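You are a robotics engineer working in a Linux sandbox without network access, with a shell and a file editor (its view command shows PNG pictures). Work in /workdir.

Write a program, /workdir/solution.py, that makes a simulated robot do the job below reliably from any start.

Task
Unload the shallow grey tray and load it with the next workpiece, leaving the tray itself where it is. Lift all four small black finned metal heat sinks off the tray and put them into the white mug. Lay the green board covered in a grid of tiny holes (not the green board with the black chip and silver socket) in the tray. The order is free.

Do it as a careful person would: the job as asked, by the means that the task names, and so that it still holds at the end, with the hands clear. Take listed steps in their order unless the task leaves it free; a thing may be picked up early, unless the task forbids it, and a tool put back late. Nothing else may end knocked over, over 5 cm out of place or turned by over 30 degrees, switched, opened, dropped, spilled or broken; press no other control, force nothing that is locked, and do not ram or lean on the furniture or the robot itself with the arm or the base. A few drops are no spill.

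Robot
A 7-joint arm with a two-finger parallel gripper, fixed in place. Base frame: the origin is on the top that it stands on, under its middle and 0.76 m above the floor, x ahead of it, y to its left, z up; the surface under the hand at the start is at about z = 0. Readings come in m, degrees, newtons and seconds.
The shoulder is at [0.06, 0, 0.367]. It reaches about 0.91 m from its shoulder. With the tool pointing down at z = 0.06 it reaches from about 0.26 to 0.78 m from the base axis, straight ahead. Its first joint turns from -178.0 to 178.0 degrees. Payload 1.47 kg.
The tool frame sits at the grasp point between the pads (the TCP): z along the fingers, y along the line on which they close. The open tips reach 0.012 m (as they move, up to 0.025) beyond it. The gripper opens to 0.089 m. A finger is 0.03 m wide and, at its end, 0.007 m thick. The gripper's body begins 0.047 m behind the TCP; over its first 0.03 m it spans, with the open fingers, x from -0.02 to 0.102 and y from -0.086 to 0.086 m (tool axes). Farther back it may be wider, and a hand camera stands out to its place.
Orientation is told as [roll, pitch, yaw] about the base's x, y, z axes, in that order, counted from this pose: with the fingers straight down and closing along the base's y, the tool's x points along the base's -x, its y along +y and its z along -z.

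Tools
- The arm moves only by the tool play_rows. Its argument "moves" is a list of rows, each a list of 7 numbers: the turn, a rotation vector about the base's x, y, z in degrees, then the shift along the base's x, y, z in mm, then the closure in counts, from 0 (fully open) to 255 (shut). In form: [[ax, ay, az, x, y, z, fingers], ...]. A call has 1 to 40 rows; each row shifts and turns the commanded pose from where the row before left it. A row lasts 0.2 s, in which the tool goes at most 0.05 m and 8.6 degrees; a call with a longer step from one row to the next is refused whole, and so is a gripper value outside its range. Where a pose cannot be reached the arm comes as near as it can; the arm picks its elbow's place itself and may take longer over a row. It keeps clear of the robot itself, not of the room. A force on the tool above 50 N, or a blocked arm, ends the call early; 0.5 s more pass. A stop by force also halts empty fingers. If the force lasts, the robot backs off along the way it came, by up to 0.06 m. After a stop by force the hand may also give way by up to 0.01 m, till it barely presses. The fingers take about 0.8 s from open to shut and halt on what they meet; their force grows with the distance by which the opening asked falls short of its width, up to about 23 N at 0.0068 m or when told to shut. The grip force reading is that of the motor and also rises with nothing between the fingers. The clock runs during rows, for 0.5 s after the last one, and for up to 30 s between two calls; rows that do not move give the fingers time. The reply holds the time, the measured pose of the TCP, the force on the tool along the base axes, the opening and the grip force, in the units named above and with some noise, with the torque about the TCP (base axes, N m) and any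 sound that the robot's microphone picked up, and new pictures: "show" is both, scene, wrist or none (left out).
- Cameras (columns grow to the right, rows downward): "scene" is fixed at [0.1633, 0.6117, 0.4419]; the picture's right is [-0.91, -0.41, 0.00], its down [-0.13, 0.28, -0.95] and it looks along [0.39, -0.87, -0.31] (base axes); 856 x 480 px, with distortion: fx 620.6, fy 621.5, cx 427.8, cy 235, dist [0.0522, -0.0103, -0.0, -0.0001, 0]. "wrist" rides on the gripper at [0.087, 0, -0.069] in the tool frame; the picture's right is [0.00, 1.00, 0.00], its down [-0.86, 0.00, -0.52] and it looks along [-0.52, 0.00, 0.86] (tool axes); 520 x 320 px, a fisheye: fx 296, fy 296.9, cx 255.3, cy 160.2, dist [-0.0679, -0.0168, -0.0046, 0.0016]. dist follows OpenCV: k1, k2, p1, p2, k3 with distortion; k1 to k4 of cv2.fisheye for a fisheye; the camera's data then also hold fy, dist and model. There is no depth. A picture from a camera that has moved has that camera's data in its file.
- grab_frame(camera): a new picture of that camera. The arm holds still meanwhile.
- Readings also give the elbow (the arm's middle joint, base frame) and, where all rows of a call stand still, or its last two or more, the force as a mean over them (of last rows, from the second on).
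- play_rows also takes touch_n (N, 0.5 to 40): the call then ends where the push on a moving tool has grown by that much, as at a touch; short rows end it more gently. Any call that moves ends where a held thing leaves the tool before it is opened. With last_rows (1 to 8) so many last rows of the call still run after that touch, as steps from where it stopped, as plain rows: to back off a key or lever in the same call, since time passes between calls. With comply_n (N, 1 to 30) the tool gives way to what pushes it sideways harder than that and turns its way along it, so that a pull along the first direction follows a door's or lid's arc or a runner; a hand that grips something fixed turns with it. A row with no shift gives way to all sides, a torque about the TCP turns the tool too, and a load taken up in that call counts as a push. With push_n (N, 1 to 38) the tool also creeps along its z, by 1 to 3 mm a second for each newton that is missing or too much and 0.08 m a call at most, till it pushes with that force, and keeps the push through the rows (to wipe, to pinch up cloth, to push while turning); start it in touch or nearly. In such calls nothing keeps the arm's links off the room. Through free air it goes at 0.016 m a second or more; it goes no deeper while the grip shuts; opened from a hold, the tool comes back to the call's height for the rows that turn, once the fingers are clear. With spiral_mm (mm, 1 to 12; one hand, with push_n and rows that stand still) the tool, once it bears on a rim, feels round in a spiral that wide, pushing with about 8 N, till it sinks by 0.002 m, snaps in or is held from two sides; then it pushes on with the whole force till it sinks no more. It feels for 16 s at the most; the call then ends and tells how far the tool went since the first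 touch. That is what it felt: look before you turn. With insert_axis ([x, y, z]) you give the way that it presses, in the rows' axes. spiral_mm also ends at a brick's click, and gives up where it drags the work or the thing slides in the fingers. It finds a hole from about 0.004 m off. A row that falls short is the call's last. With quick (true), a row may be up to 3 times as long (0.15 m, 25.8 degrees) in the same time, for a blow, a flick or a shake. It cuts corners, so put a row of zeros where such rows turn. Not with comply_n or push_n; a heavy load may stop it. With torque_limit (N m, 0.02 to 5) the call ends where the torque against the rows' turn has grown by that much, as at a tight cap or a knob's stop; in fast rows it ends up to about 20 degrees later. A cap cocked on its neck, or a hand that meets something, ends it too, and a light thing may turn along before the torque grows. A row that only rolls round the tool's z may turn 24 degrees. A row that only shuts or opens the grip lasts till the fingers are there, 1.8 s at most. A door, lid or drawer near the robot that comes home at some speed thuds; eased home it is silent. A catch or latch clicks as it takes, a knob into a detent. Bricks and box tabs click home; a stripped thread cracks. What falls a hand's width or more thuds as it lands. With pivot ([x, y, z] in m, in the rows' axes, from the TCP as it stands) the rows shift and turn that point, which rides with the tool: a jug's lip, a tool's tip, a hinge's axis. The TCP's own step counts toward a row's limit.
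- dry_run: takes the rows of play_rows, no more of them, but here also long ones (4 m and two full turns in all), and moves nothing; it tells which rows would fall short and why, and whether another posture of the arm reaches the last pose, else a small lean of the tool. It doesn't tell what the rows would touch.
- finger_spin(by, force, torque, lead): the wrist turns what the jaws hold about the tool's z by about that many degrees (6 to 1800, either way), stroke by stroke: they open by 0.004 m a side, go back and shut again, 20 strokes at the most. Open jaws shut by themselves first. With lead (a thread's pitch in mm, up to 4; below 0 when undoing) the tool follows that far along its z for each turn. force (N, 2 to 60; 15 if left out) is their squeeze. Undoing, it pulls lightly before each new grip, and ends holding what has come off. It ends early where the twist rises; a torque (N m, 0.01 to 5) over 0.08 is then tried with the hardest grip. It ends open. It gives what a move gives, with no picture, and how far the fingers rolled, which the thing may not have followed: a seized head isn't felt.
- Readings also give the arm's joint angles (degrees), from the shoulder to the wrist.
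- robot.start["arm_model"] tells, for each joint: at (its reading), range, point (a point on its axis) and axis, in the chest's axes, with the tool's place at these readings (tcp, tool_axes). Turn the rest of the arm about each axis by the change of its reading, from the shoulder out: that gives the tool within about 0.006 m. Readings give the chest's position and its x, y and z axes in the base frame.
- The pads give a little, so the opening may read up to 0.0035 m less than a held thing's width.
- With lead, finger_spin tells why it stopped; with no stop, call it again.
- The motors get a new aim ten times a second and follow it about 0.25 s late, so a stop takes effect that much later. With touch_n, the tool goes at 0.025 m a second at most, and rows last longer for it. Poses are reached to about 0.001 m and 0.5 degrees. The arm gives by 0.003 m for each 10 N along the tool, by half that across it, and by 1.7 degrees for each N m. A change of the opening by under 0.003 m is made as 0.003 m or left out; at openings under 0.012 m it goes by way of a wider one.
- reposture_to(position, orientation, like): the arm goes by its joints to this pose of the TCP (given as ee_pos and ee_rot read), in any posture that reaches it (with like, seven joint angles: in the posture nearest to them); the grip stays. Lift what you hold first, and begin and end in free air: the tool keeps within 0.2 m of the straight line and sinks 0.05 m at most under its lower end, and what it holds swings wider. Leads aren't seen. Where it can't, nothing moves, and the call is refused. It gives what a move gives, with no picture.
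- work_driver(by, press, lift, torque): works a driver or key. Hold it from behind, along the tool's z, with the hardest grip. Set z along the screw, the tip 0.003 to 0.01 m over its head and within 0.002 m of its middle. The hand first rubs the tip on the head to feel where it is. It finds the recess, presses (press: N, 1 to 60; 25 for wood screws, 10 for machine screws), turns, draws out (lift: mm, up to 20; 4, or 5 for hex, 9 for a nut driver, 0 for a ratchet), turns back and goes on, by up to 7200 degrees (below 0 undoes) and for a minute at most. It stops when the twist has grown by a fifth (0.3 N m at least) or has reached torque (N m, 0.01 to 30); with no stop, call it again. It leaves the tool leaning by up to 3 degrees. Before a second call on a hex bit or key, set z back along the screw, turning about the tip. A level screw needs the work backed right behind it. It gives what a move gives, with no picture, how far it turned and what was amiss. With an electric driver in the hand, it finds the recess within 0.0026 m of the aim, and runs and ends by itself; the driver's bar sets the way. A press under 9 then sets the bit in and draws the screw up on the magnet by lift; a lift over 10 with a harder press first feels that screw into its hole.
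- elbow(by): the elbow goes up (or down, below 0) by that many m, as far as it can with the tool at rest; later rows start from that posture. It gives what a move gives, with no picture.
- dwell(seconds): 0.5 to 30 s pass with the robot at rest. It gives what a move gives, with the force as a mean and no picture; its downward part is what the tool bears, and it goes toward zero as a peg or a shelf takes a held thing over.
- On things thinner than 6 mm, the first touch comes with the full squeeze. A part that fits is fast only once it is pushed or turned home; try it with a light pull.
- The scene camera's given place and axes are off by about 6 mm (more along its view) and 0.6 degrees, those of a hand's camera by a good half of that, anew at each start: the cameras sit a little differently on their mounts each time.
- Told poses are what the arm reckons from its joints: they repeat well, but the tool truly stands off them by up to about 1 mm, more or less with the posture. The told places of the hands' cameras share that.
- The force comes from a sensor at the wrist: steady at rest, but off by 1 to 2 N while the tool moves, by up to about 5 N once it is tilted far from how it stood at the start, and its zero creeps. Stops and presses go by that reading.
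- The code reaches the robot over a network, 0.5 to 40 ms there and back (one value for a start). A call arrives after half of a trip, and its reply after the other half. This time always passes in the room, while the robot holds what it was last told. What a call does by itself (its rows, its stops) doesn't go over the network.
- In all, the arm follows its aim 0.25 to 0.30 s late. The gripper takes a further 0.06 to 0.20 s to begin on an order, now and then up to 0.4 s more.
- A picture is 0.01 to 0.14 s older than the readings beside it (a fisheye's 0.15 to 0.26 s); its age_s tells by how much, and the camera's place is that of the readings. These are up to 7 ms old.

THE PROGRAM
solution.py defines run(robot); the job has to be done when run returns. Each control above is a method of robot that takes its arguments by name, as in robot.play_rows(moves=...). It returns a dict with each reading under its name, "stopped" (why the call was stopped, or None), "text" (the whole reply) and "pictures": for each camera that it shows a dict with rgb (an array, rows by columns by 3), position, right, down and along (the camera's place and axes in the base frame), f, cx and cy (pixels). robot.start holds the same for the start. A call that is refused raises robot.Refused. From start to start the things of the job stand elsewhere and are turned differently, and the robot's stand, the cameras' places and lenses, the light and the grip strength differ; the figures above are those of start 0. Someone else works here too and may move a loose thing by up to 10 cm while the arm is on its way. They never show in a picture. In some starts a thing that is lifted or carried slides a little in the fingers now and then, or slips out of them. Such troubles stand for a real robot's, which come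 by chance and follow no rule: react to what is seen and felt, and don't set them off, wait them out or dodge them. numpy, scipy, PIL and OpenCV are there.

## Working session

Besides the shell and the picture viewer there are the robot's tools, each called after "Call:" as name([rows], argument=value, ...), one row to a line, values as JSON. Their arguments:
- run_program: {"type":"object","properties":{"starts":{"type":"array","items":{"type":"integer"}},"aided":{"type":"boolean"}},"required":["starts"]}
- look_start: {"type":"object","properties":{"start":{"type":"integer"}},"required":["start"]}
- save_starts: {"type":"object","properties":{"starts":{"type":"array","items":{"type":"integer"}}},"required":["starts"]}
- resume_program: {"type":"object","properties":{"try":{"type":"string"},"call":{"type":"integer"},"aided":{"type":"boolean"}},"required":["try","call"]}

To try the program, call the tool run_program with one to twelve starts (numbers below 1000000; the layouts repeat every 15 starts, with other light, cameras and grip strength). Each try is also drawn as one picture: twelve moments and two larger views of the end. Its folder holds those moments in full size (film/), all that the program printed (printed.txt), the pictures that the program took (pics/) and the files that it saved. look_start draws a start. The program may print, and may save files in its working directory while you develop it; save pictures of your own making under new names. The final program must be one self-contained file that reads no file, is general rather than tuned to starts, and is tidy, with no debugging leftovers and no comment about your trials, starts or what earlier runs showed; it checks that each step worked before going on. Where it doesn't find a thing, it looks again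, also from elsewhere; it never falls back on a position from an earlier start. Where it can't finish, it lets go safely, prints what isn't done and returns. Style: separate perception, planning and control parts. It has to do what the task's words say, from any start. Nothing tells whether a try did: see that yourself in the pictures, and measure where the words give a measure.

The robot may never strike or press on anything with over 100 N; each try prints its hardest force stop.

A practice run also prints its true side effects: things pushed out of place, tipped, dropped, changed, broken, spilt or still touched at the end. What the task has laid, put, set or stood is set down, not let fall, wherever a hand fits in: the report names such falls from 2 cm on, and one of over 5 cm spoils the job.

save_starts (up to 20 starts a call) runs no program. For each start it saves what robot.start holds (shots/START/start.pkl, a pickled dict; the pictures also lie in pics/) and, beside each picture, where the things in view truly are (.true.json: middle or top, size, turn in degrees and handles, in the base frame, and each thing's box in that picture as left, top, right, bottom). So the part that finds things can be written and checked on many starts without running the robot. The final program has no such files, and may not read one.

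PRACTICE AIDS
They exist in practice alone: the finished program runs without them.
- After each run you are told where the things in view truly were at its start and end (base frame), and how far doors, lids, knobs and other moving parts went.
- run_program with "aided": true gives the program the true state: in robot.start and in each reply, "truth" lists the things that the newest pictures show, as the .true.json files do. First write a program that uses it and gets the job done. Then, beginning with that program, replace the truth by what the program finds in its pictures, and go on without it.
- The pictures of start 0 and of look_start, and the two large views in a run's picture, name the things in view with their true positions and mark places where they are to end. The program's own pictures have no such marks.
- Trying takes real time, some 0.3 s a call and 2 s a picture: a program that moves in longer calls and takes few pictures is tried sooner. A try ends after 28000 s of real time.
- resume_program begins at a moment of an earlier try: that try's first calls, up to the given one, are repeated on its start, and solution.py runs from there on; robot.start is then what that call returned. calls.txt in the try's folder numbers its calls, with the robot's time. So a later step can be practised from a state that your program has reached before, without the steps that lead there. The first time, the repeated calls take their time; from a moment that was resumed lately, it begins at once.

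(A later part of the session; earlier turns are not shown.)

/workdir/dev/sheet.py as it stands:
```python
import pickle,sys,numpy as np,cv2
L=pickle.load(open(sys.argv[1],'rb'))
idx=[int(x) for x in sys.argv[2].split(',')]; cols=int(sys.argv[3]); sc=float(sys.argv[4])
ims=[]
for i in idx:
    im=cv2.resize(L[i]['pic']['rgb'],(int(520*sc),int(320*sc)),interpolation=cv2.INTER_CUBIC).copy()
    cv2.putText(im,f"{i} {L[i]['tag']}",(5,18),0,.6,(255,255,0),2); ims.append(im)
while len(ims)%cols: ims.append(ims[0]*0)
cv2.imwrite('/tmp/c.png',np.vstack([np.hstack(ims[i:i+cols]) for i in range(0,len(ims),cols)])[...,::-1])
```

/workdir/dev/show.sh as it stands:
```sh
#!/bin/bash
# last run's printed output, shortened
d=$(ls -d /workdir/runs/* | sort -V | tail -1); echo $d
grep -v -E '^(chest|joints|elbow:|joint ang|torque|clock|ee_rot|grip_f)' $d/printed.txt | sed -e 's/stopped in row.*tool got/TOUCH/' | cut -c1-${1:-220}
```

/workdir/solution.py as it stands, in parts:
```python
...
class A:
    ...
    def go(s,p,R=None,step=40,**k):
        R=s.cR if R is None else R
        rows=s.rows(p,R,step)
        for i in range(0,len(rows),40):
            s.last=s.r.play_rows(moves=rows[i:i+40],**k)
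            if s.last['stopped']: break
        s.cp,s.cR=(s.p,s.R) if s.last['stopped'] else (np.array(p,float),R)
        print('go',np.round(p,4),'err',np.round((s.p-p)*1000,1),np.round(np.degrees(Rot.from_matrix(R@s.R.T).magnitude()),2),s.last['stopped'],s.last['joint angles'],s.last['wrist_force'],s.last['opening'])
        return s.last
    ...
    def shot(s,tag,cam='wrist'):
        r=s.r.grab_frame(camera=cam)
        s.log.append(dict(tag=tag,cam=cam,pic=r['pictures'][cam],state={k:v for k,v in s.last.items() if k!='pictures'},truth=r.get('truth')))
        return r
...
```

Call:
run_program(starts=[2], aided=true)

```text
start 2: the program ran to its end; ended at 102 s after 77 calls; force stops 0; side effects: none; picture: runs/006_start2/film.png
truly, at the start (base frame, m): heat sink middle [0.53, 0.043, 0.012], turned -180.0 degrees; mug middle [0.646, -0.269, 0.048], turned -30.0 degrees; heat sink middle [0.53, 0.008, 0.012], turned -180.0 degrees; heat sink middle [0.53, -0.028, 0.012], turned -180.0 degrees; heat sink middle [0.53, -0.063, 0.012], turned -180.0 degrees; perforated prototyping board middle [0.897, -0.02, 0.013], turned -171.0 degrees; grey battery tray top [0.53, -0.01, 0.003], turned -90.0 degrees; blue case latch middle [0.735, 0.051, 0.036], turned to 24.0 degrees (shut 0.0, open 168.0); white mini breadboard middle [0.693, -0.042, 0.006], turned -177.0 degrees; jumper wire bag middle [0.756, -0.098, 0.023], turned -173.0 degrees; clear parts case middle [0.733, -0.014, 0.019], turned -173.0 degrees; micro servo bag middle [0.787, -0.103, 0.032], turned -91.0 degrees; buzzer bag middle [0.706, 0.011, 0.006], turned -87.0 degrees; usb lead bag middle [0.762, -0.127, 0.027], turned -173.0 degrees; battery holder bag middle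 [0.626, -0.125, 0.008], turned 13.0 degrees; parts case lid middle [0.756, -0.13, 0.015], turned to 191.4 degrees (shut 0.0, open 194.0)
truly, at the end (base frame, m): mug middle [0.645, -0.269, 0.048], turned -30.0 degrees; heat sink middle [0.63, -0.259, 0.031], turned 180.0 degrees; heat sink middle [0.629, -0.261, 0.047], turned 180.0 degrees; heat sink middle [0.629, -0.258, 0.063], turned -180.0 degrees; perforated prototyping board middle [0.897, -0.02, 0.013], turned -171.0 degrees; grey battery tray top [0.53, -0.01, 0.003], turned -90.0 degrees; 220 ohm resistor bag middle [0.706, -0.2, 0.02], turned -131.0 degrees; led bag middle [0.714, -0.229, 0.008], turned -180.0 degrees; 1 kilohm resistor bag middle [0.722, -0.202, 0.017], turned -90.0 degrees; battery holder bag middle [0.626, -0.125, 0.008], turned 13.0 degrees; usb lead bag middle [0.762, -0.127, 0.027], turned -173.0 degrees; remote control bag middle [0.793, -0.216, 0.004], turned 100.0 degrees; parts case lid middle [0.756, -0.13, 0.015], turned to 191.4 degrees (shut 0.0, open 194.0); jumper wire bag middle [0.756, -0.098, 0.023], turned -173.0 degrees; charger lead middle [0.528, -0.428, 0.003]; micro servo bag middle [0.787, -0.103, 0.032], turned -91.0 degrees
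truly, parts that move: blue case latch turns from 0 (shut) to 168 (open) degrees: 24 at the start, 24 to 24 on the way, 24 at the end; parts case lid turns from 0 (shut) to 194 (open) degrees: 191.4 at the start, 191.4 to 191.4 on the way, 191.4 at the end
 asked; the commanded pose now lies on the row's line, as far along as the tool got [12.2, 66.8, -53.0, 82.7, 57.8, 59.9, -143.8] [0.7, -0.1, 0.0] 0.0228
     swivel 47.4 [0.3441, 0.0181, 0.454] 78.0
[0.6293, -0.261, 0.0717] [0.5, 0.0, 0.0]
go [ 0.6294 -0.2609  0.0755] err [-0.3 -0.5  0.6] 0.1 None [12.3, 66.3, -53.2, 83.0, 57.5, 60.1, -143.8] [0.2, -0.1, -0.4] 0.0228
grip 175 0.0281 0.0
[0.2, 0.0, -0.2] []
go [ 0.63 -0.26  0.16] err [-0.7  0.5 -0.2] 0.1 None [14.9, 58.6, -58.2, 83.8, 52.0, 66.9, -141.7] [0.2, 0.0, -0.6] 0.0281
[([0.645, -0.269, 0.048], 0, [0.0, 0.095]), ([0.629, -0.26, 0.031], 0, [0.023, 0.039]), ([0.629, -0.261, 0.047], 0, [0.039, 0.055]), ([0.53, -0.063, 0.012], 0, [0.004, 0.02])]
go [ 0.53  -0.063  0.15 ] err [-0.8 -0.1  0.3] 0.35 None [57.7, 42.6, -68.9, 124.0, 53.1, 51.9, -133.8] [-0.1, 0.1, -0.4] 0.038
go [ 0.53  -0.063  0.055] err [-0.1  0.4 -0.3] 0.14 None [47.3, 51.9, -54.1, 121.1, 65.5, 44.4, -140.5] [0.7, -0.2, -0.1] 0.038
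     swivel 40.2 [0.2609, 0.155, 0.523] 87.3
go [ 0.53  -0.063  0.036] err [-0.8  0.   0.1] 0.17 None [45.4, 53.7, -51.3, 120.3, 67.8, 42.7, -141.8] [0.3, -0.3, -0.1] 0.038
grip 255 0.0228 27.8
go [ 0.53  -0.063  0.16 ] err [-1.2  0.2 -0.2] 0.17 None [58.5, 41.5, -70.2, 123.9, 51.5, 52.7, -132.9] [0.2, 0.0, -0.5] 0.0228
     swivel 38.8 [0.211, 0.1511, 0.575] 91.3
go [ 0.63 -0.26  0.16] err [-1.5  0.2 -0.6] 0.22 None [14.5, 58.5, -57.9, 83.6, 51.8, 67.2, -141.7] [0.4, 0.0, -0.2] 0.0228
     swivel 46.4 [0.327, 0.023, 0.4959] 93.6
go [ 0.63 -0.26  0.09] err [-0.8 -0.1 -0.2] 0.2 None [12.5, 64.7, -53.6, 83.2, 56.2, 61.3, -143.3] [0.3, -0.1, 0.1] 0.0228
     swivel 46.8 [0.3409, 0.0189, 0.4641] 95.2
go [ 0.63 -0.26  0.05] err [-0.2 -0.5 36.7] 0.22 stopped in row 4: the force on the tool changed by as much as was asked; the commanded pose now lies on the row's line, as far along as the tool got [12.2, 65.0, -53.2, 82.9, 56.2, 61.1, -143.3] [0.1, 0.0, 0.7] 0.0228
     swivel 46.6 [0.3411, 0.0179, 0.4629] 96.5
[0.6295, -0.2594, 0.087] [0.3, -0.2, 0.2]
go [ 0.6298 -0.2605  0.0907] err [-0.4  0.8 -0.3] 0.0 None [12.4, 64.5, -53.4, 83.2, 55.9, 61.3, -143.2] [0.3, -0.1, -0.3] 0.0228
grip 175 0.0281 0.1
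[0.3, -0.1, -0.1] []
go [ 0.63 -0.26  0.16] err [-1.1  0.4 -0.6] 0.1 None [14.4, 58.4, -57.7, 83.5, 51.6, 67.0, -141.6] [0.1, 0.0, -0.3] 0.0281
[([0.645, -0.269, 0.048], 0, [0.0, 0.095]), ([0.63, -0.259, 0.031], 0, [0.023, 0.039]), ([0.629, -0.261, 0.047], 0, [0.039, 0.055]), ([0.629, -0.258, 0.063], 0, [0.055, 0.071])]
```

```bash
cd /workdir; dev/show.sh 260;  python3 dev/sheet.py runs/006_start2/log.pkl 0,1,2,3,11,12 3 1.1
```

```text
/workdir/runs/006_start2
go [0.55 0.   0.25] err [-0.4  0.2 -0.1] 0.24 None [28.0, 10.0, -29.1, 119.6, 6.3, 51.7, 175.5] [0.3, -0.4, -0.3] 0.0888
spin [0.5504, 0.0006, 0.2498] [0.0, 0.0, 90.0] [19.6, 9.6, -20.2, 119.3, 4.2, 51.8, 87.0] None
go [0.55 0.1  0.35] err [-0.4  0.1 -0.1] 0.22 None [26.2, 5.1, -15.2, 107.3, 1.3, 67.7, 100.7] [0.2, 0.0, -0.4] 0.0888
go [0.55 0.05 0.4 ] err [-0.4 -0.3  1. ] 0.21 None [43.1, 24.0, -14.2, 93.8, -52.7, 103.2, 125.8] [-0.6, 1.7, 1.0] 0.0888
go [0.55 0.1  0.35] err [-0.5  0.4  0.2] 0.22 None [24.6, 5.0, -13.4, 107.3, 1.2, 67.8, 100.6] [0.1, -0.2, -0.7] 0.0888
go [0.55 0.   0.25] err [-0.1 -0.2 -0.6] 0.2 None [17.2, 9.4, -17.9, 119.4, 3.6, 51.7, 87.1] [0.3, 0.3, -0.1] 0.0888
spin [0.5498, 0.0002, 0.2493] [0.1, 0.0, -179.7] [9.9, 9.0, -10.2, 119.5, 1.9, 51.6, -1.6] None
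spin [0.5497, 0.0004, 0.25] [0.2, 0.0, -89.8] [2.9, 8.7, -3.0, 119.7, 0.6, 51.4, -90.6] None
go [0.53 0.   0.16] err [0.8 0.3 0.3] 0.2 None [6.2, 15.4, -6.2, 128.2, 2.9, 36.4, -92.1] [0.1, 0.0, -0.1] 0.0888
     swivel 1.6 [0.188, 0.0081, 0.636] 19.8
[  64.94751817   38.00060862  -68.04765427  124.84556984   48.08133444
   50.1056472  -123.3669256 ] 2.161236306635486e-11
ee_pos: [0.5313, 0.0007, 0.1603]
wrist_force: [0.1, -0.1, -0.4]
opening: 0.0888
    repost swivel 31.3 [0.187, 0.1431, 0.595] 21.8
go [0.53  0.043 0.15 ] err [-0.2 -1.   0.2] 0.36 None [65.7, 35.6, -62.6, 124.8, 44.7, 47.0, -116.0] [0.1, -0.4, -0.1] 0.038
go [0.53  0.043 0.055] err [-0.2 -0.4 -1.1] 0.4 None [54.4, 46.3, -47.3, 122.1, 58.2, 38.8, -124.2] [0.2, -0.2, 0.0] 0.038
     swivel 32.5 [0.2291, 0.1702, 0.544] 23.9
go [0.53  0.043 0.036] err [ 0.1 -0.5 -0.6] 0.32 None [53.0, 49.0, -45.3, 121.0, 61.3, 37.7, -126.1] [0.1, 0.1, -0.2] 0.038
grip 255 0.0231 28.0
go [0.53  0.043 0.16 ] err [-0.8 -1.  -0.8] 0.32 None [67.2, 34.8, -64.6, 124.9, 43.8, 48.1, -115.6] [0.0, 0.1, -0.5] 0.0231
     swivel 31.2 [0.1762, 0.153, 0.5952] 28.0
go [ 0.63 -0.26  0.16] err [-0.5  0.4 -0.6] 0.32 None [11.9, 55.4, -52.7, 83.7, 46.4, 64.5, -139.4] [-0.2, 0.5, -0.5] 0.0231
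     swivel 41.0 [0.3219, 0.013, 0.507] 30.7
go [ 0.63 -0.26  0.09] err [-0.4 -0.5  0. ] 0.24 None [9.9, 61.7, -48.5, 83.5, 50.6, 58.3, -141.1] [-0.1, -0.1, -0.2] 0.0231
     swivel 41.3 [0.3369, 0.0082, 0.475] 32.3
go [ 0.63 -0.26  0.05] err [-0.1 -0.3 20.6] 0.22 TOUCH [8.9, 63.4, -46.9, 82.9, 51.2, 56.7, -141.3] [0.1, 0.1, 0.3] 0.0231
     swivel 40.9 [0.3412, 0.005, 0.4661] 35.1
[0.6299, -0.2603, 0.0706] [0.1, 0.0, 0.2]
go [ 0.6299 -0.2603  0.0746] err [0.  0.2 0.1] 0.14 None [9.1, 63.0, -47.1, 83.1, 50.9, 56.9, -141.2] [-0.1, 0.0, -0.2] 0.0231
grip 175 0.0281 0.0
[0.0, -0.1, -0.1] []
go [ 0.63 -0.26  0.16] err [0.1 1.1 0.8] 0.24 None [12.0, 54.9, -52.3, 84.1, 46.0, 64.0, -139.0] [-0.1, -0.1, -0.3] 0.0281
[([0.633, -0.258, 0.015], 0, [0.007, 0.023]), ([0.646, -0.269, 0.048], 0, [0.0, 0.095]), ([0.53, 0.008, 0.012], 0, [0.004, 0.02]), ([0.53, -0.028, 0.012], 0, [0.004, 0.02]), ([0.53, -0.063, 0.012], 0, [0.004, 0.02])]
go [0.53  0.008 0.15 ] err [-0.5 -0.2 -0.4] 0.35 None [61.9, 34.8, -62.6, 125.8, 44.6, 45.9, -119.9] [0.1, -0.4, 0.0] 0.038
go [0.53  0.008 0.055] err [ 0.5  0.5 -0.8] 0.14 None [50.1, 45.6, -46.9, 122.7, 58.1, 37.8, -128.3] [0.2, 0.0, -0.2] 0.038
     swivel 31.9 [0.2399, 0.1549, 0.5461] 44.7
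go [0.53  0.008 0.036] err [ 0.   0.4 -0.6] 0.17 None [47.9, 47.7, -43.9, 121.8, 60.4, 36.1, -129.8] [0.1, 0.1, 0.0] 0.038
grip 255 0.0228 27.7
go [0.53  0.008 0.16 ] err [-0.4  0.3 -0.7] 0.17 None [62.8, 33.4, -63.8, 125.7, 42.7, 46.7, -118.8] [0.2, 0.0, -0.4] 0.0228
     swivel 29.7 [0.184, 0.1391, 0.5989] 48.8
go [ 0.63 -0.26  0.16] err [ 0.2  0.9 -0.7] 0.1 None [11.0, 54.1, -50.6, 84.2, 44.7, 63.0, -138.6] [0.4, 0.4, 0.2] 0.0228
     swivel 38.9 [0.3199, 0.009, 0.5119] 51.4
go [ 0.63 -0.26  0.09] err [-0.2  0.1 -0.9] 0.17 None [9.0, 60.6, -46.7, 84.1, 49.1, 56.9, -140.5] [0.4, -0.1, -0.2] 0.0228
     swivel 39.4 [0.3359, 0.005, 0.479] 52.9
go [ 0.63 -0.26  0.05] err [ 0.3  0.8 20.9] 0.17 TOUCH [8.9, 63.0, -46.5, 83.3, 51.0, 56.0, -141.1] [0.2, 0.0, 0.6] 0.0228
     swivel 40.4 [0.34, 0.0051, 0.468] 55.8
[0.6303, -0.2592, 0.0709] [0.2, 0.0, 0.2]
go [ 0.6303 -0.2592  0.0749] err [-0.8 -0.1 -0.5] 0.0 None [9.1, 62.5, -46.6, 83.7, 50.8, 56.2, -141.1] [0.2, 0.0, -0.3] 0.0228
grip 175 0.0281 0.1
[0.1, -0.1, -0.2] []
go [ 0.63 -0.26  0.16] err [-1.2  0.2 -1.1] 0.0 None [11.6, 54.6, -51.7, 84.4, 45.6, 63.4, -139.1] [0.3, 0.2, -0.8] 0.0281
[([0.633, -0.258, 0.015], 0, [0.007, 0.023]), ([0.646, -0.269, 0.048], 0, [0.0, 0.095]), ([0.63, -0.26, 0.031], 0, [0.023, 0.039]), ([0.53, -0.028, 0.012], 0, [0.004, 0.02]), ([0.53, -0.063, 0.012], 0, [0.004, 0.02])]
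go [ 0.53  -0.028  0.15 ] err [-0.7 -1.7 -0.1] 0.17 None [56.7, 34.4, -62.0, 125.6, 43.9, 45.8, -124.2] [0.2, 0.0, -0.3] 0.038
go [ 0.53  -0.028  0.055] err [-0.7 -1.4  0. ] 0.17 None [45.5, 45.4, -46.8, 122.9, 58.0, 37.6, -132.9] [0.1, -0.1, -0.3] 0.038
     swivel 31.7 [0.2509, 0.1398, 0.547] 66.3
go [ 0.53  -0.028  0.036] err [-1.2 -0.3 -0.1] 0.17 None [43.3, 47.5, -43.8, 121.9, 60.2, 35.9, -134.2] [0.2, 0.1, -0.2] 0.038
grip 255 0.0228 28.2
go [ 0.53  -0.028  0.16 ] err [-1.  -0.4  0.7] 0.17 None [58.3, 33.2, -63.9, 125.6, 42.3, 46.7, -123.1] [0.0, 0.1, -0.6] 0.0228
     swivel 29.6 [0.1941, 0.128, 0.5999] 70.3
ee_pos: [0.5292, -0.0286, 0.1603]
wrist_force: [0.2, 0.0, -0.4]
opening: 0.0228
    elbow swivel 40.9 [0.1972, 0.1689, 0.5702] 71.3
go [ 0.63 -0.26  0.16] err [-0.8  0.  -0.7] 0.1 None [15.1, 59.2, -59.0, 83.6, 52.9, 67.5, -142.1] [0.4, 0.4, -0.4] 0.0228
     swivel 47.6 [0.3279, 0.026, 0.4941] 73.7
go [ 0.63 -0.26  0.09] err [-1.4 -1.2  0.3] 0.17 None [13.1, 65.2, -54.6, 83.5, 57.2, 61.5, -143.8] [0.2, -0.4, -0.3] 0.0228
     swivel 47.8 [0.3411, 0.022, 0.4619] 75.2
go [ 0.63 -0.26  0.05] err [-0.6 -0.9 21.5] 0.14 TOUCH [12.2, 66.8, -53.0, 82.7, 57.8, 59.9, -143.8] [0.7, -0.1, 0.0] 0.0228
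     swivel 47.4 [0.3441, 0.0181, 0.454] 78.0
[0.6293, -0.261, 0.0717] [0.5, 0.0, 0.0]
go [ 0.6294 -0.2609  0.0755] err [-0.3 -0.5  0.6] 0.1 None [12.3, 66.3, -53.2, 83.0, 57.5, 60.1, -143.8] [0.2, -0.1, -0.4] 0.0228
grip 175 0.0281 0.0
[0.2, 0.0, -0.2] []
go [ 0.63 -0.26  0.16] err [-0.7  0.5 -0.2] 0.1 None [14.9, 58.6, -58.2, 83.8, 52.0, 66.9, -141.7] [0.2, 0.0, -0.6] 0.0281
[([0.645, -0.269, 0.048], 0, [0.0, 0.095]), ([0.629, -0.26, 0.031], 0, [0.023, 0.039]), ([0.629, -0.261, 0.047], 0, [0.039, 0.055]), ([0.53, -0.063, 0.012], 0, [0.004, 0.02])]
go [ 0.53  -0.063  0.15 ] err [-0.8 -0.1  0.3] 0.35 None [57.7, 42.6, -68.9, 124.0, 53.1, 51.9, -133.8] [-0.1, 0.1, -0.4] 0.038
go [ 0.53  -0.063  0.055] err [-0.1  0.4 -0.3] 0.14 None [47.3, 51.9, -54.1, 121.1, 65.5, 44.4, -140.5] [0.7, -0.2, -0.1] 0.038
     swivel 40.2 [0.2609, 0.155, 0.523] 87.3
go [ 0.53  -0.063  0.036] err [-0.8  0.   0.1] 0.17 None [45.4, 53.7, -51.3, 120.3, 67.8, 42.7, -141.8] [0.3, -0.3, -0.1] 0.038
grip 255 0.0228 27.8
go [ 0.53  -0.063  0.16 ] err [-1.2  0.2 -0.2] 0.17 None [58.5, 41.5, -70.2, 123.9, 51.5, 52.7, -132.9] [0.2, 0.0, -0.5] 0.0228
     swivel 38.8 [0.211, 0.1511, 0.575] 91.3
go [ 0.63 -0.26  0.16] err [-1.5  0.2 -0.6] 0.22 None [14.5, 58.5, -57.9, 83.6, 51.8, 67.2, -141.7] [0.4, 0.0, -0.2] 0.0228
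     swivel 46.4 [0.327, 0.023, 0.4959] 93.6
go [ 0.63 -0.26  0.09] err [-0.8 -0.1 -0.2] 0.2 None [12.5, 64.7, -53.6, 83.2, 56.2, 61.3, -143.3] [0.3, -0.1, 0.1] 0.0228
     swivel 46.8 [0.3409, 0.0189, 0.4641] 95.2
go [ 0.63 -0.26  0.05] err [-0.2 -0.5 36.7] 0.22 TOUCH [12.2, 65.0, -53.2, 82.9, 56.2, 61.1, -143.3] [0.1, 0.0, 0.7] 0.0228
     swivel 46.6 [0.3411, 0.0179, 0.4629] 96.5
[0.6295, -0.2594, 0.087] [0.3, -0.2, 0.2]
go [ 0.6298 -0.2605  0.0907] err [-0.4  0.8 -0.3] 0.0 None [12.4, 64.5, -53.4, 83.2, 55.9, 61.3, -143.2] [0.3, -0.1, -0.3] 0.0228
grip 175 0.0281 0.1
[0.3, -0.1, -0.1] []
go [ 0.63 -0.26  0.16] err [-1.1  0.4 -0.6] 0.1 None [14.4, 58.4, -57.7, 83.5, 51.6, 67.0, -141.6] [0.1, 0.0, -0.3] 0.0281
[([0.645, -0.269, 0.048], 0, [0.0, 0.095]), ([0.63, -0.259, 0.031], 0, [0.023, 0.039]), ([0.629, -0.261, 0.047], 0, [0.039, 0.055]), ([0.629, -0.258, 0.063], 0, [0.055, 0.071])]
```

View /tmp/c.png

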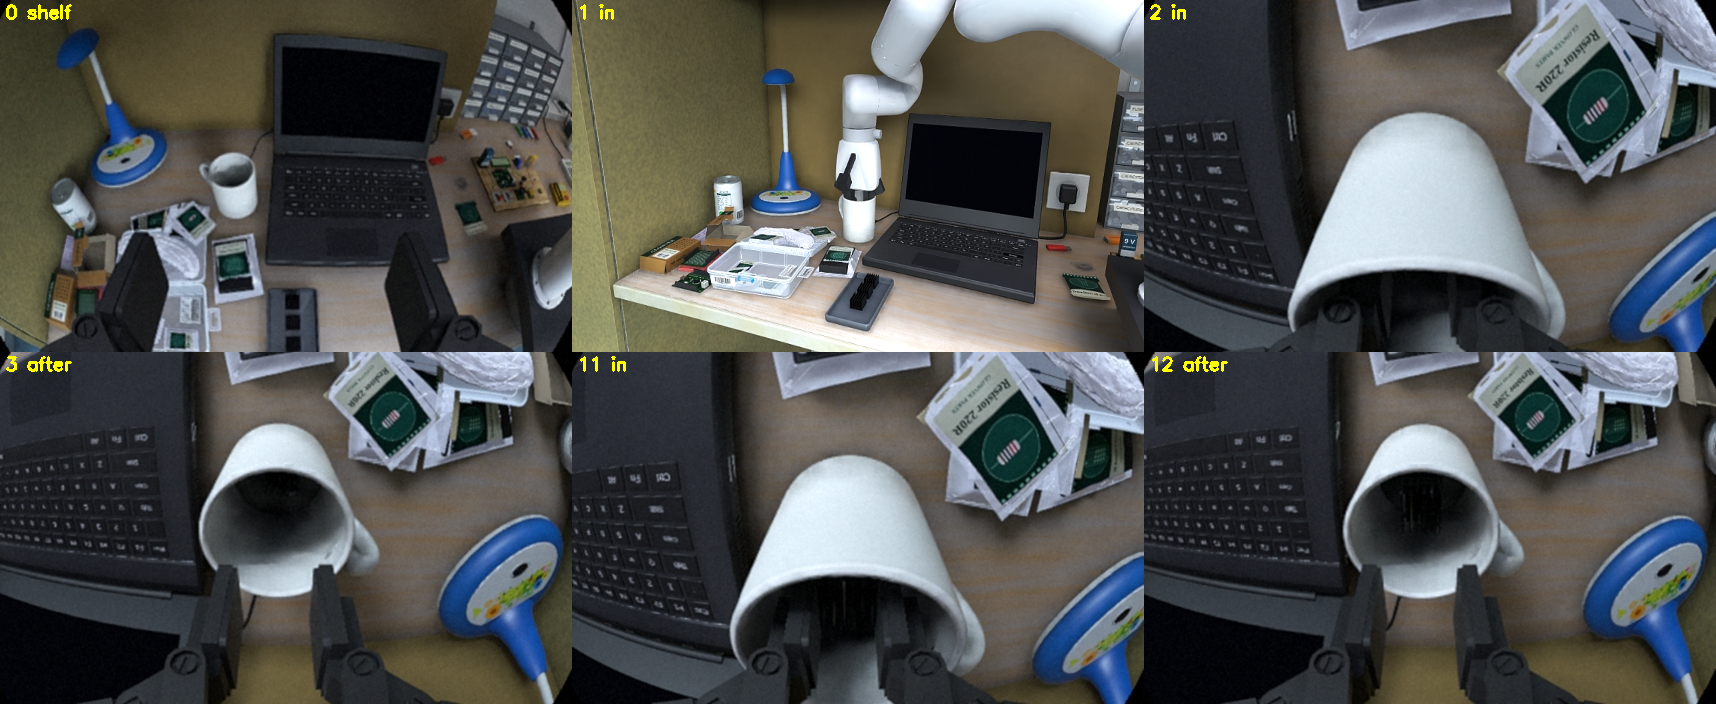

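```bash
cd /workdir; mkdir -p src; cat > src/10_geometry.py <<'E'
# ---------------------------------------------------------------------------
# Geometry
# ---------------------------------------------------------------------------

UP = np.array([0.0, 0.0, 1.0])
TOOL_DOWN = np.diag([-1.0, 1.0, -1.0])


def wrap(angle, period=360.0):
    return (angle + period / 2) % period - period / 2


def unit(v):
    return np.asarray(v, float) / np.linalg.norm(v)


def heading(angle):
    return np.array([np.cos(np.radians(angle)), np.sin(np.radians(angle)), 0.0])


def bearing(v):
    return float(np.degrees(np.arctan2(v[1], v[0])))


def at_height(point, z):
    return np.array([point[0], point[1], z], float)


def flat_distance(a, b):
    return float(np.hypot(a[0] - b[0], a[1] - b[1]))


def turn(vector):
    """Rotation matrix of a rotation vector given in degrees."""
    return Rotation.from_rotvec(np.radians(vector)).as_matrix()


def turn_vector(matrix):
    return np.degrees(Rotation.from_matrix(matrix).as_rotvec())


def hand_rotation(camera_side, lean=(0.0, 0.0, 0.0)):
    """Fingers down with the camera at a bearing, then leant by a rotation vector."""
    return turn(lean) @ turn(UP * (camera_side + 180.0)) @ TOOL_DOWN


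def lean_towards(angle, amount):
    """The lean that points the fingers towards a bearing."""
    return amount * heading(angle - 90.0)


def side_and_lean(rotation):
    """Inverse of hand_rotation."""
    axis = np.cross(-UP, rotation[:, 2])
    size = np.linalg.norm(axis)
    lean = axis / max(size, 1e-9) * np.degrees(np.arctan2(size, -rotation[2, 2]))
    return bearing(turn(-lean) @ rotation[:, 0]), lean
E
cat > src/30_kin.py <<'E'
class Kinematics:
    """The arm's joints, from the model that the robot tells."""

    def __init__(self, start):
        model = start["arm_model"]
        origin, axes = np.array(start["chest position"]), np.array(start["chest axes"])
        self.zero = np.array(model["at"])
        self.limits = np.array(model["range"])
        self.points = origin + np.array(model["point"]) @ axes
        self.axes = np.array([unit(a) for a in np.array(model["axis"]) @ axes])
        self.tcp = origin + np.array(model["tcp"]) @ axes
        self.tool = Rotation.from_matrix((np.array(model["tool_axes"]) @ axes).T).as_matrix()
        self.shoulder, elbow, wrist = self.points[[1, 3, 4]]
        self.span = np.linalg.norm(elbow - self.shoulder) + np.linalg.norm(wrist - elbow)
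        self.hand_length = self.axes[6] @ (self.tcp - wrist)
        self.hand_offset = np.linalg.norm(np.cross(self.axes[6], self.tcp - wrist))

    def forward(self, joints):
        """TCP position, tool rotation and the elbow's swing to the left in degrees."""
        steps = turn(self.axes * (np.asarray(joints) - self.zero)[:, None])
        rot, shift, points = np.eye(3), np.zeros(3), []
        for point, step in zip(self.points, steps):
            points.append(rot @ point + shift)
            shift = shift + rot @ (point - step @ point)
            rot = rot @ step
        reach, upper_arm = unit(points[4] - points[1]), points[3] - points[1]
        left = unit(np.cross(UP, reach))
        swing = np.degrees(np.arctan2(upper_arm @ left, upper_arm @ np.cross(reach, left)))
        return rot @ self.tcp + shift, rot @ self.tool, swing

    def solve(self, joints, position, rotation, swing):
        """Joints near the given ones for a pose and swing; the last is not limited."""
        def misfit(q):
            p, r, s = self.forward(q)
            return np.r_[p - position, 0.004 * turn_vector(r @ rotation.T), 0.001 * (s - swing)]

        low, high = self.limits[:, 0].copy(), self.limits[:, 1].copy()
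        low[6], high[6] = -720.0, 720.0
        first = np.clip(joints, low + 1, high - 1)
        return least_squares(misfit, first, bounds=(low, high), max_nfev=40).x

    def slack(self, position, rotation):
        """By how much the arm could stretch farther at a pose, in metres."""
        along = rotation[:, 2]
        to_hand = position - self.hand_length * along - self.shoulder
        across = np.linalg.norm(np.cross(to_hand, along)) - self.hand_offset
        return self.span - np.hypot(to_hand @ along, across)
E
cat > dev/aided_main.py <<'E'
class Arm:
    def __init__(s,robot):
        s.r=robot; s.last=robot.start; s.g=0; s.kin=Kinematics(robot.start); s.cp,s.cR=s.p,s.R; s.T={}; s.note(robot.start)
    @property
    def p(s): return np.array(s.last['ee_pos'])
    @property
    def R(s): return Rotation.from_euler('xyz',s.last['ee_rot'],degrees=True).as_matrix()@TOOL_DOWN
    @property
    def q(s): return np.array(s.last['joint angles'])
    def note(s,r):
        new={}
        for t in r.get('truth') or []: new.setdefault(t['name']+('_top' if 'top' in t else ''),[]).append(t)
        for k,v in new.items():
            c=lambda t:np.array(t.get('centre',t.get('top')))
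            if k in s.T and k!='heat sink' and np.linalg.norm(c(v[0])-c(s.T[k][0]))>0.006 and np.linalg.norm(c(v[0])-s.p)>0.06:
                print('MOVED',k,c(s.T[k][0]),'->',c(v[0]),s.T[k][0].get('yaw'),v[0].get('yaw'),'t',s.last['clock'],'tcp',s.p)
            if k=='heat sink' and k in s.T:
                for t in v:
                    if min(np.linalg.norm(c(t)-c(o)) for o in s.T[k])>0.006 and np.linalg.norm(c(t)-s.p)>0.04: print('SINK',c(t),t['yaw'],t['tilt'],'t',s.last['clock'],'tcp',s.p)
            s.T[k]=v
    def roll(s,p,R):
        side,lean=side_and_lean(s.cR); side2,lean2=side_and_lean(R)
        j=s.kin.solve(s.q,p,hand_rotation(side,lean2),s.kin.forward(s.q)[2])[6]
        j2=wrap(j-(side2-side)); return j-j2,j2
    def go(s,p,R=None,step=40,**k):
        R=s.cR if R is None else R; p=np.array(p,float)
        side,lean=side_and_lean(s.cR); side2,lean2=side_and_lean(R)
        d=s.roll(p,R)[0] if abs(wrap(side2-side))>10 else wrap(side2-side)
        n=int(max(1,np.ceil(np.linalg.norm(p-s.cp)*1000/step),np.ceil((abs(d)+np.linalg.norm(lean2-lean))/8)))
        Rs=[hand_rotation(side+d*i/n,lean+(lean2-lean)*i/n) for i in range(n+1)]
        rows=[[*map(float,turn_vector(Rs[i+1]@Rs[i].T)),*map(float,(p-s.cp)*1000/n),s.g] for i in range(n)]
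        for i in range(0,len(rows),40):
            s.last=s.r.play_rows(moves=rows[i:i+40],**k); s.note(s.last)
            if s.last['stopped']: break
        if s.last['stopped'] and 'as much as' not in s.last['stopped']: print('STOP',s.last['stopped'],s.p,s.last['opening'],s.last['text'].split('\n')[-2:])
        s.cp,s.cR=(s.p,s.R) if s.last['stopped'] else (p,R)
        return s.last['stopped']
    def grip(s,w):
        s.g=int(round(255*(1-w/0.0895))); s.last=s.r.play_rows(moves=[[0,0,0,0,0,0,s.g]]); s.note(s.last)
    def look(s,tag,cam='wrist'):
        s.last=s.r.dwell(seconds=.5)
        r=s.r.grab_frame(camera=cam); s.note(r)
        LOG.append(dict(tag=tag,cam=cam,pic=r['pictures'][cam],state={k:v for k,v in s.last.items() if k!='pictures'},truth=r.get('truth')))
    def swing(s,psi):
        q=s.kin.solve(s.q,s.p,s.R,psi)
        s.last=s.r.reposture_to(position=s.last['ee_pos'],orientation=s.last['ee_rot'],like=list(map(float,q))); s.cp,s.cR=s.p,s.R
    def view(s,tag,target,side,dist,lean=20):
        R=hand_rotation(side,lean_towards(side,lean)); cam=R@[0.087,0,-0.069]; along=R@[-.52,0,.86]
        s.go(np.array(target)-dist*unit(along)-cam,R); s.look(tag)
LOG=[]
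def run(robot):
    import pickle
    try: job(robot)
    finally: pickle.dump(LOG,open('log.pkl','wb'))
def job(robot):
    a=Arm(robot); T=a.T
    tray=T['grey battery tray_top'][0]; tp=np.array(tray['top']); az=bearing(tp-a.kin.shoulder); side=tray['yaw']+180
    a.go(at_height(tp,0.25),hand_rotation(side)); a.swing(32)
    a.view('survey',tp,side,0.33,25)
    a.view('survey',tp+0.15*heading(az),side-90,0.33,15)
    a.view('survey',tp+0.15*heading(az),side-170,0.33,0)
    a.view('survey',tp+0.15*heading(az-60),side,0.33,5)
    def mugc():
        m=T['mug'][0]; return np.array(m['centre'])-0.019*heading(m['yaw'])
    for k in range(7):
        a.view('tray',T['grey battery tray_top'][0]['top'],side,0.25,20)
        a.look('scene','scene')
        hs=[t for t in T['heat sink'] if flat_distance(t['centre'],mugc())>0.04]
        if not hs or (len(hs)==1 and k>=6): break
        h=hs[0]; c=np.array(h['centre']); s=side+wrap(h['yaw']+90-side,180)
        a.g=147; a.go(at_height(c,0.13),hand_rotation(s)); a.look('hover')
        h=min(T['heat sink'],key=lambda t:flat_distance(t['centre'],c)); c=np.array(h['centre']); s=side+wrap(h['yaw']+90-side,180)
        a.go(at_height(c,0.13),hand_rotation(s)); a.go(c+[0,0,0.045]); a.go(c+[0,0,0.024],step=5,touch_n=4)
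        a.grip(0); print('grip',a.last['opening'],a.last['clock'])
        a.go(at_height(c,0.155),step=25)
        if a.last['opening']<0.012: print('LOST lift'); continue
        a.go(at_height(mugc(),0.155),hand_rotation(side),step=30)
        if a.last['opening']<0.012: print('LOST carry'); continue
        a.look('overmug'); a.go(at_height(mugc(),0.155))
        hh=min(T['heat sink'],key=lambda t:np.linalg.norm(t['centre']-a.p)); print('  held',np.round(a.R.T@(hh['centre']-a.p),3),hh['tilt'],a.last['opening'])
        a.go(at_height(mugc(),0.12),step=15); a.go(at_height(mugc(),0.074),step=4,touch_n=2); print('  release at',a.p[2],a.last['opening'])
        a.grip(0.027); a.go(at_height(mugc(),0.155),step=25)
    a.go(at_height(tp,0.2))
    for k in range(3):
        b=T['perforated prototyping board'][0]; c=np.array(b['centre']); out=bearing(c-a.kin.shoulder)
        a.grip(0.089); a.view('board',c,out,0.25,35);a.view('board',c+0.02*heading(out+90),out,0.19,35)
        b=T['perforated prototyping board'][0]; c=np.array(b['centre'])
        yaw=out+wrap(b['yaw']-out,180); top=c+[0,0,0.0065]-0.0255*heading(yaw)
        for tilt in range(0,45):
            R=hand_rotation(yaw+90,lean_towards(yaw,tilt)); tcp=top-0.0175*R[:,2]
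            if a.kin.slack(tcp,R)>0.008: break
        print('tilt',tilt)
        a.g=215; a.go(tcp-0.11*R[:,2],R); a.look('pre'); a.go(tcp-0.05*R[:,2]); a.look('pre')
        a.go(tcp-0.015*R[:,2],step=10); a.go(tcp,step=2,touch_n=3); a.grip(0); print('grip',a.last['opening'],a.last['clock'])
        a.go(tcp-0.03*R[:,2],step=6); a.go(tcp-0.09*R[:,2],step=15); a.look('held')
        tray=T['grey battery tray_top'][0]; s=side+wrap(tray['yaw']-side,180); g=np.array(tray['top'])-0.0235*heading(s-90)
        a.go(at_height(g,0.12),hand_rotation(s),step=25); a.look('held')
        if a.last['opening']<0.001: print('LOST board'); continue
        hh=T['perforated prototyping board'][0]; print('  held',np.round(a.R.T@(hh['centre']-a.p),3),hh['tilt'],a.last['opening'])
        a.go(at_height(g,0.055),step=20); a.go(at_height(g,0.025),step=2,touch_n=2); a.grip(0.012); a.go(at_height(g,0.15),step=20)
        a.view('done',tray['top'],side,0.25,20); break
    print('END',T['perforated prototyping board'][0]['centre'],tray['top'])
E
cat > src/00_head.py <<'E'
import numpy as np
import cv2
from scipy import ndimage
from scipy.optimize import least_squares, minimize
from scipy.spatial.transform import Rotation


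E
cat src/00_head.py src/10_geometry.py src/30_kin.py dev/aided_main.py > solution.py
```

```text
(no output)
```

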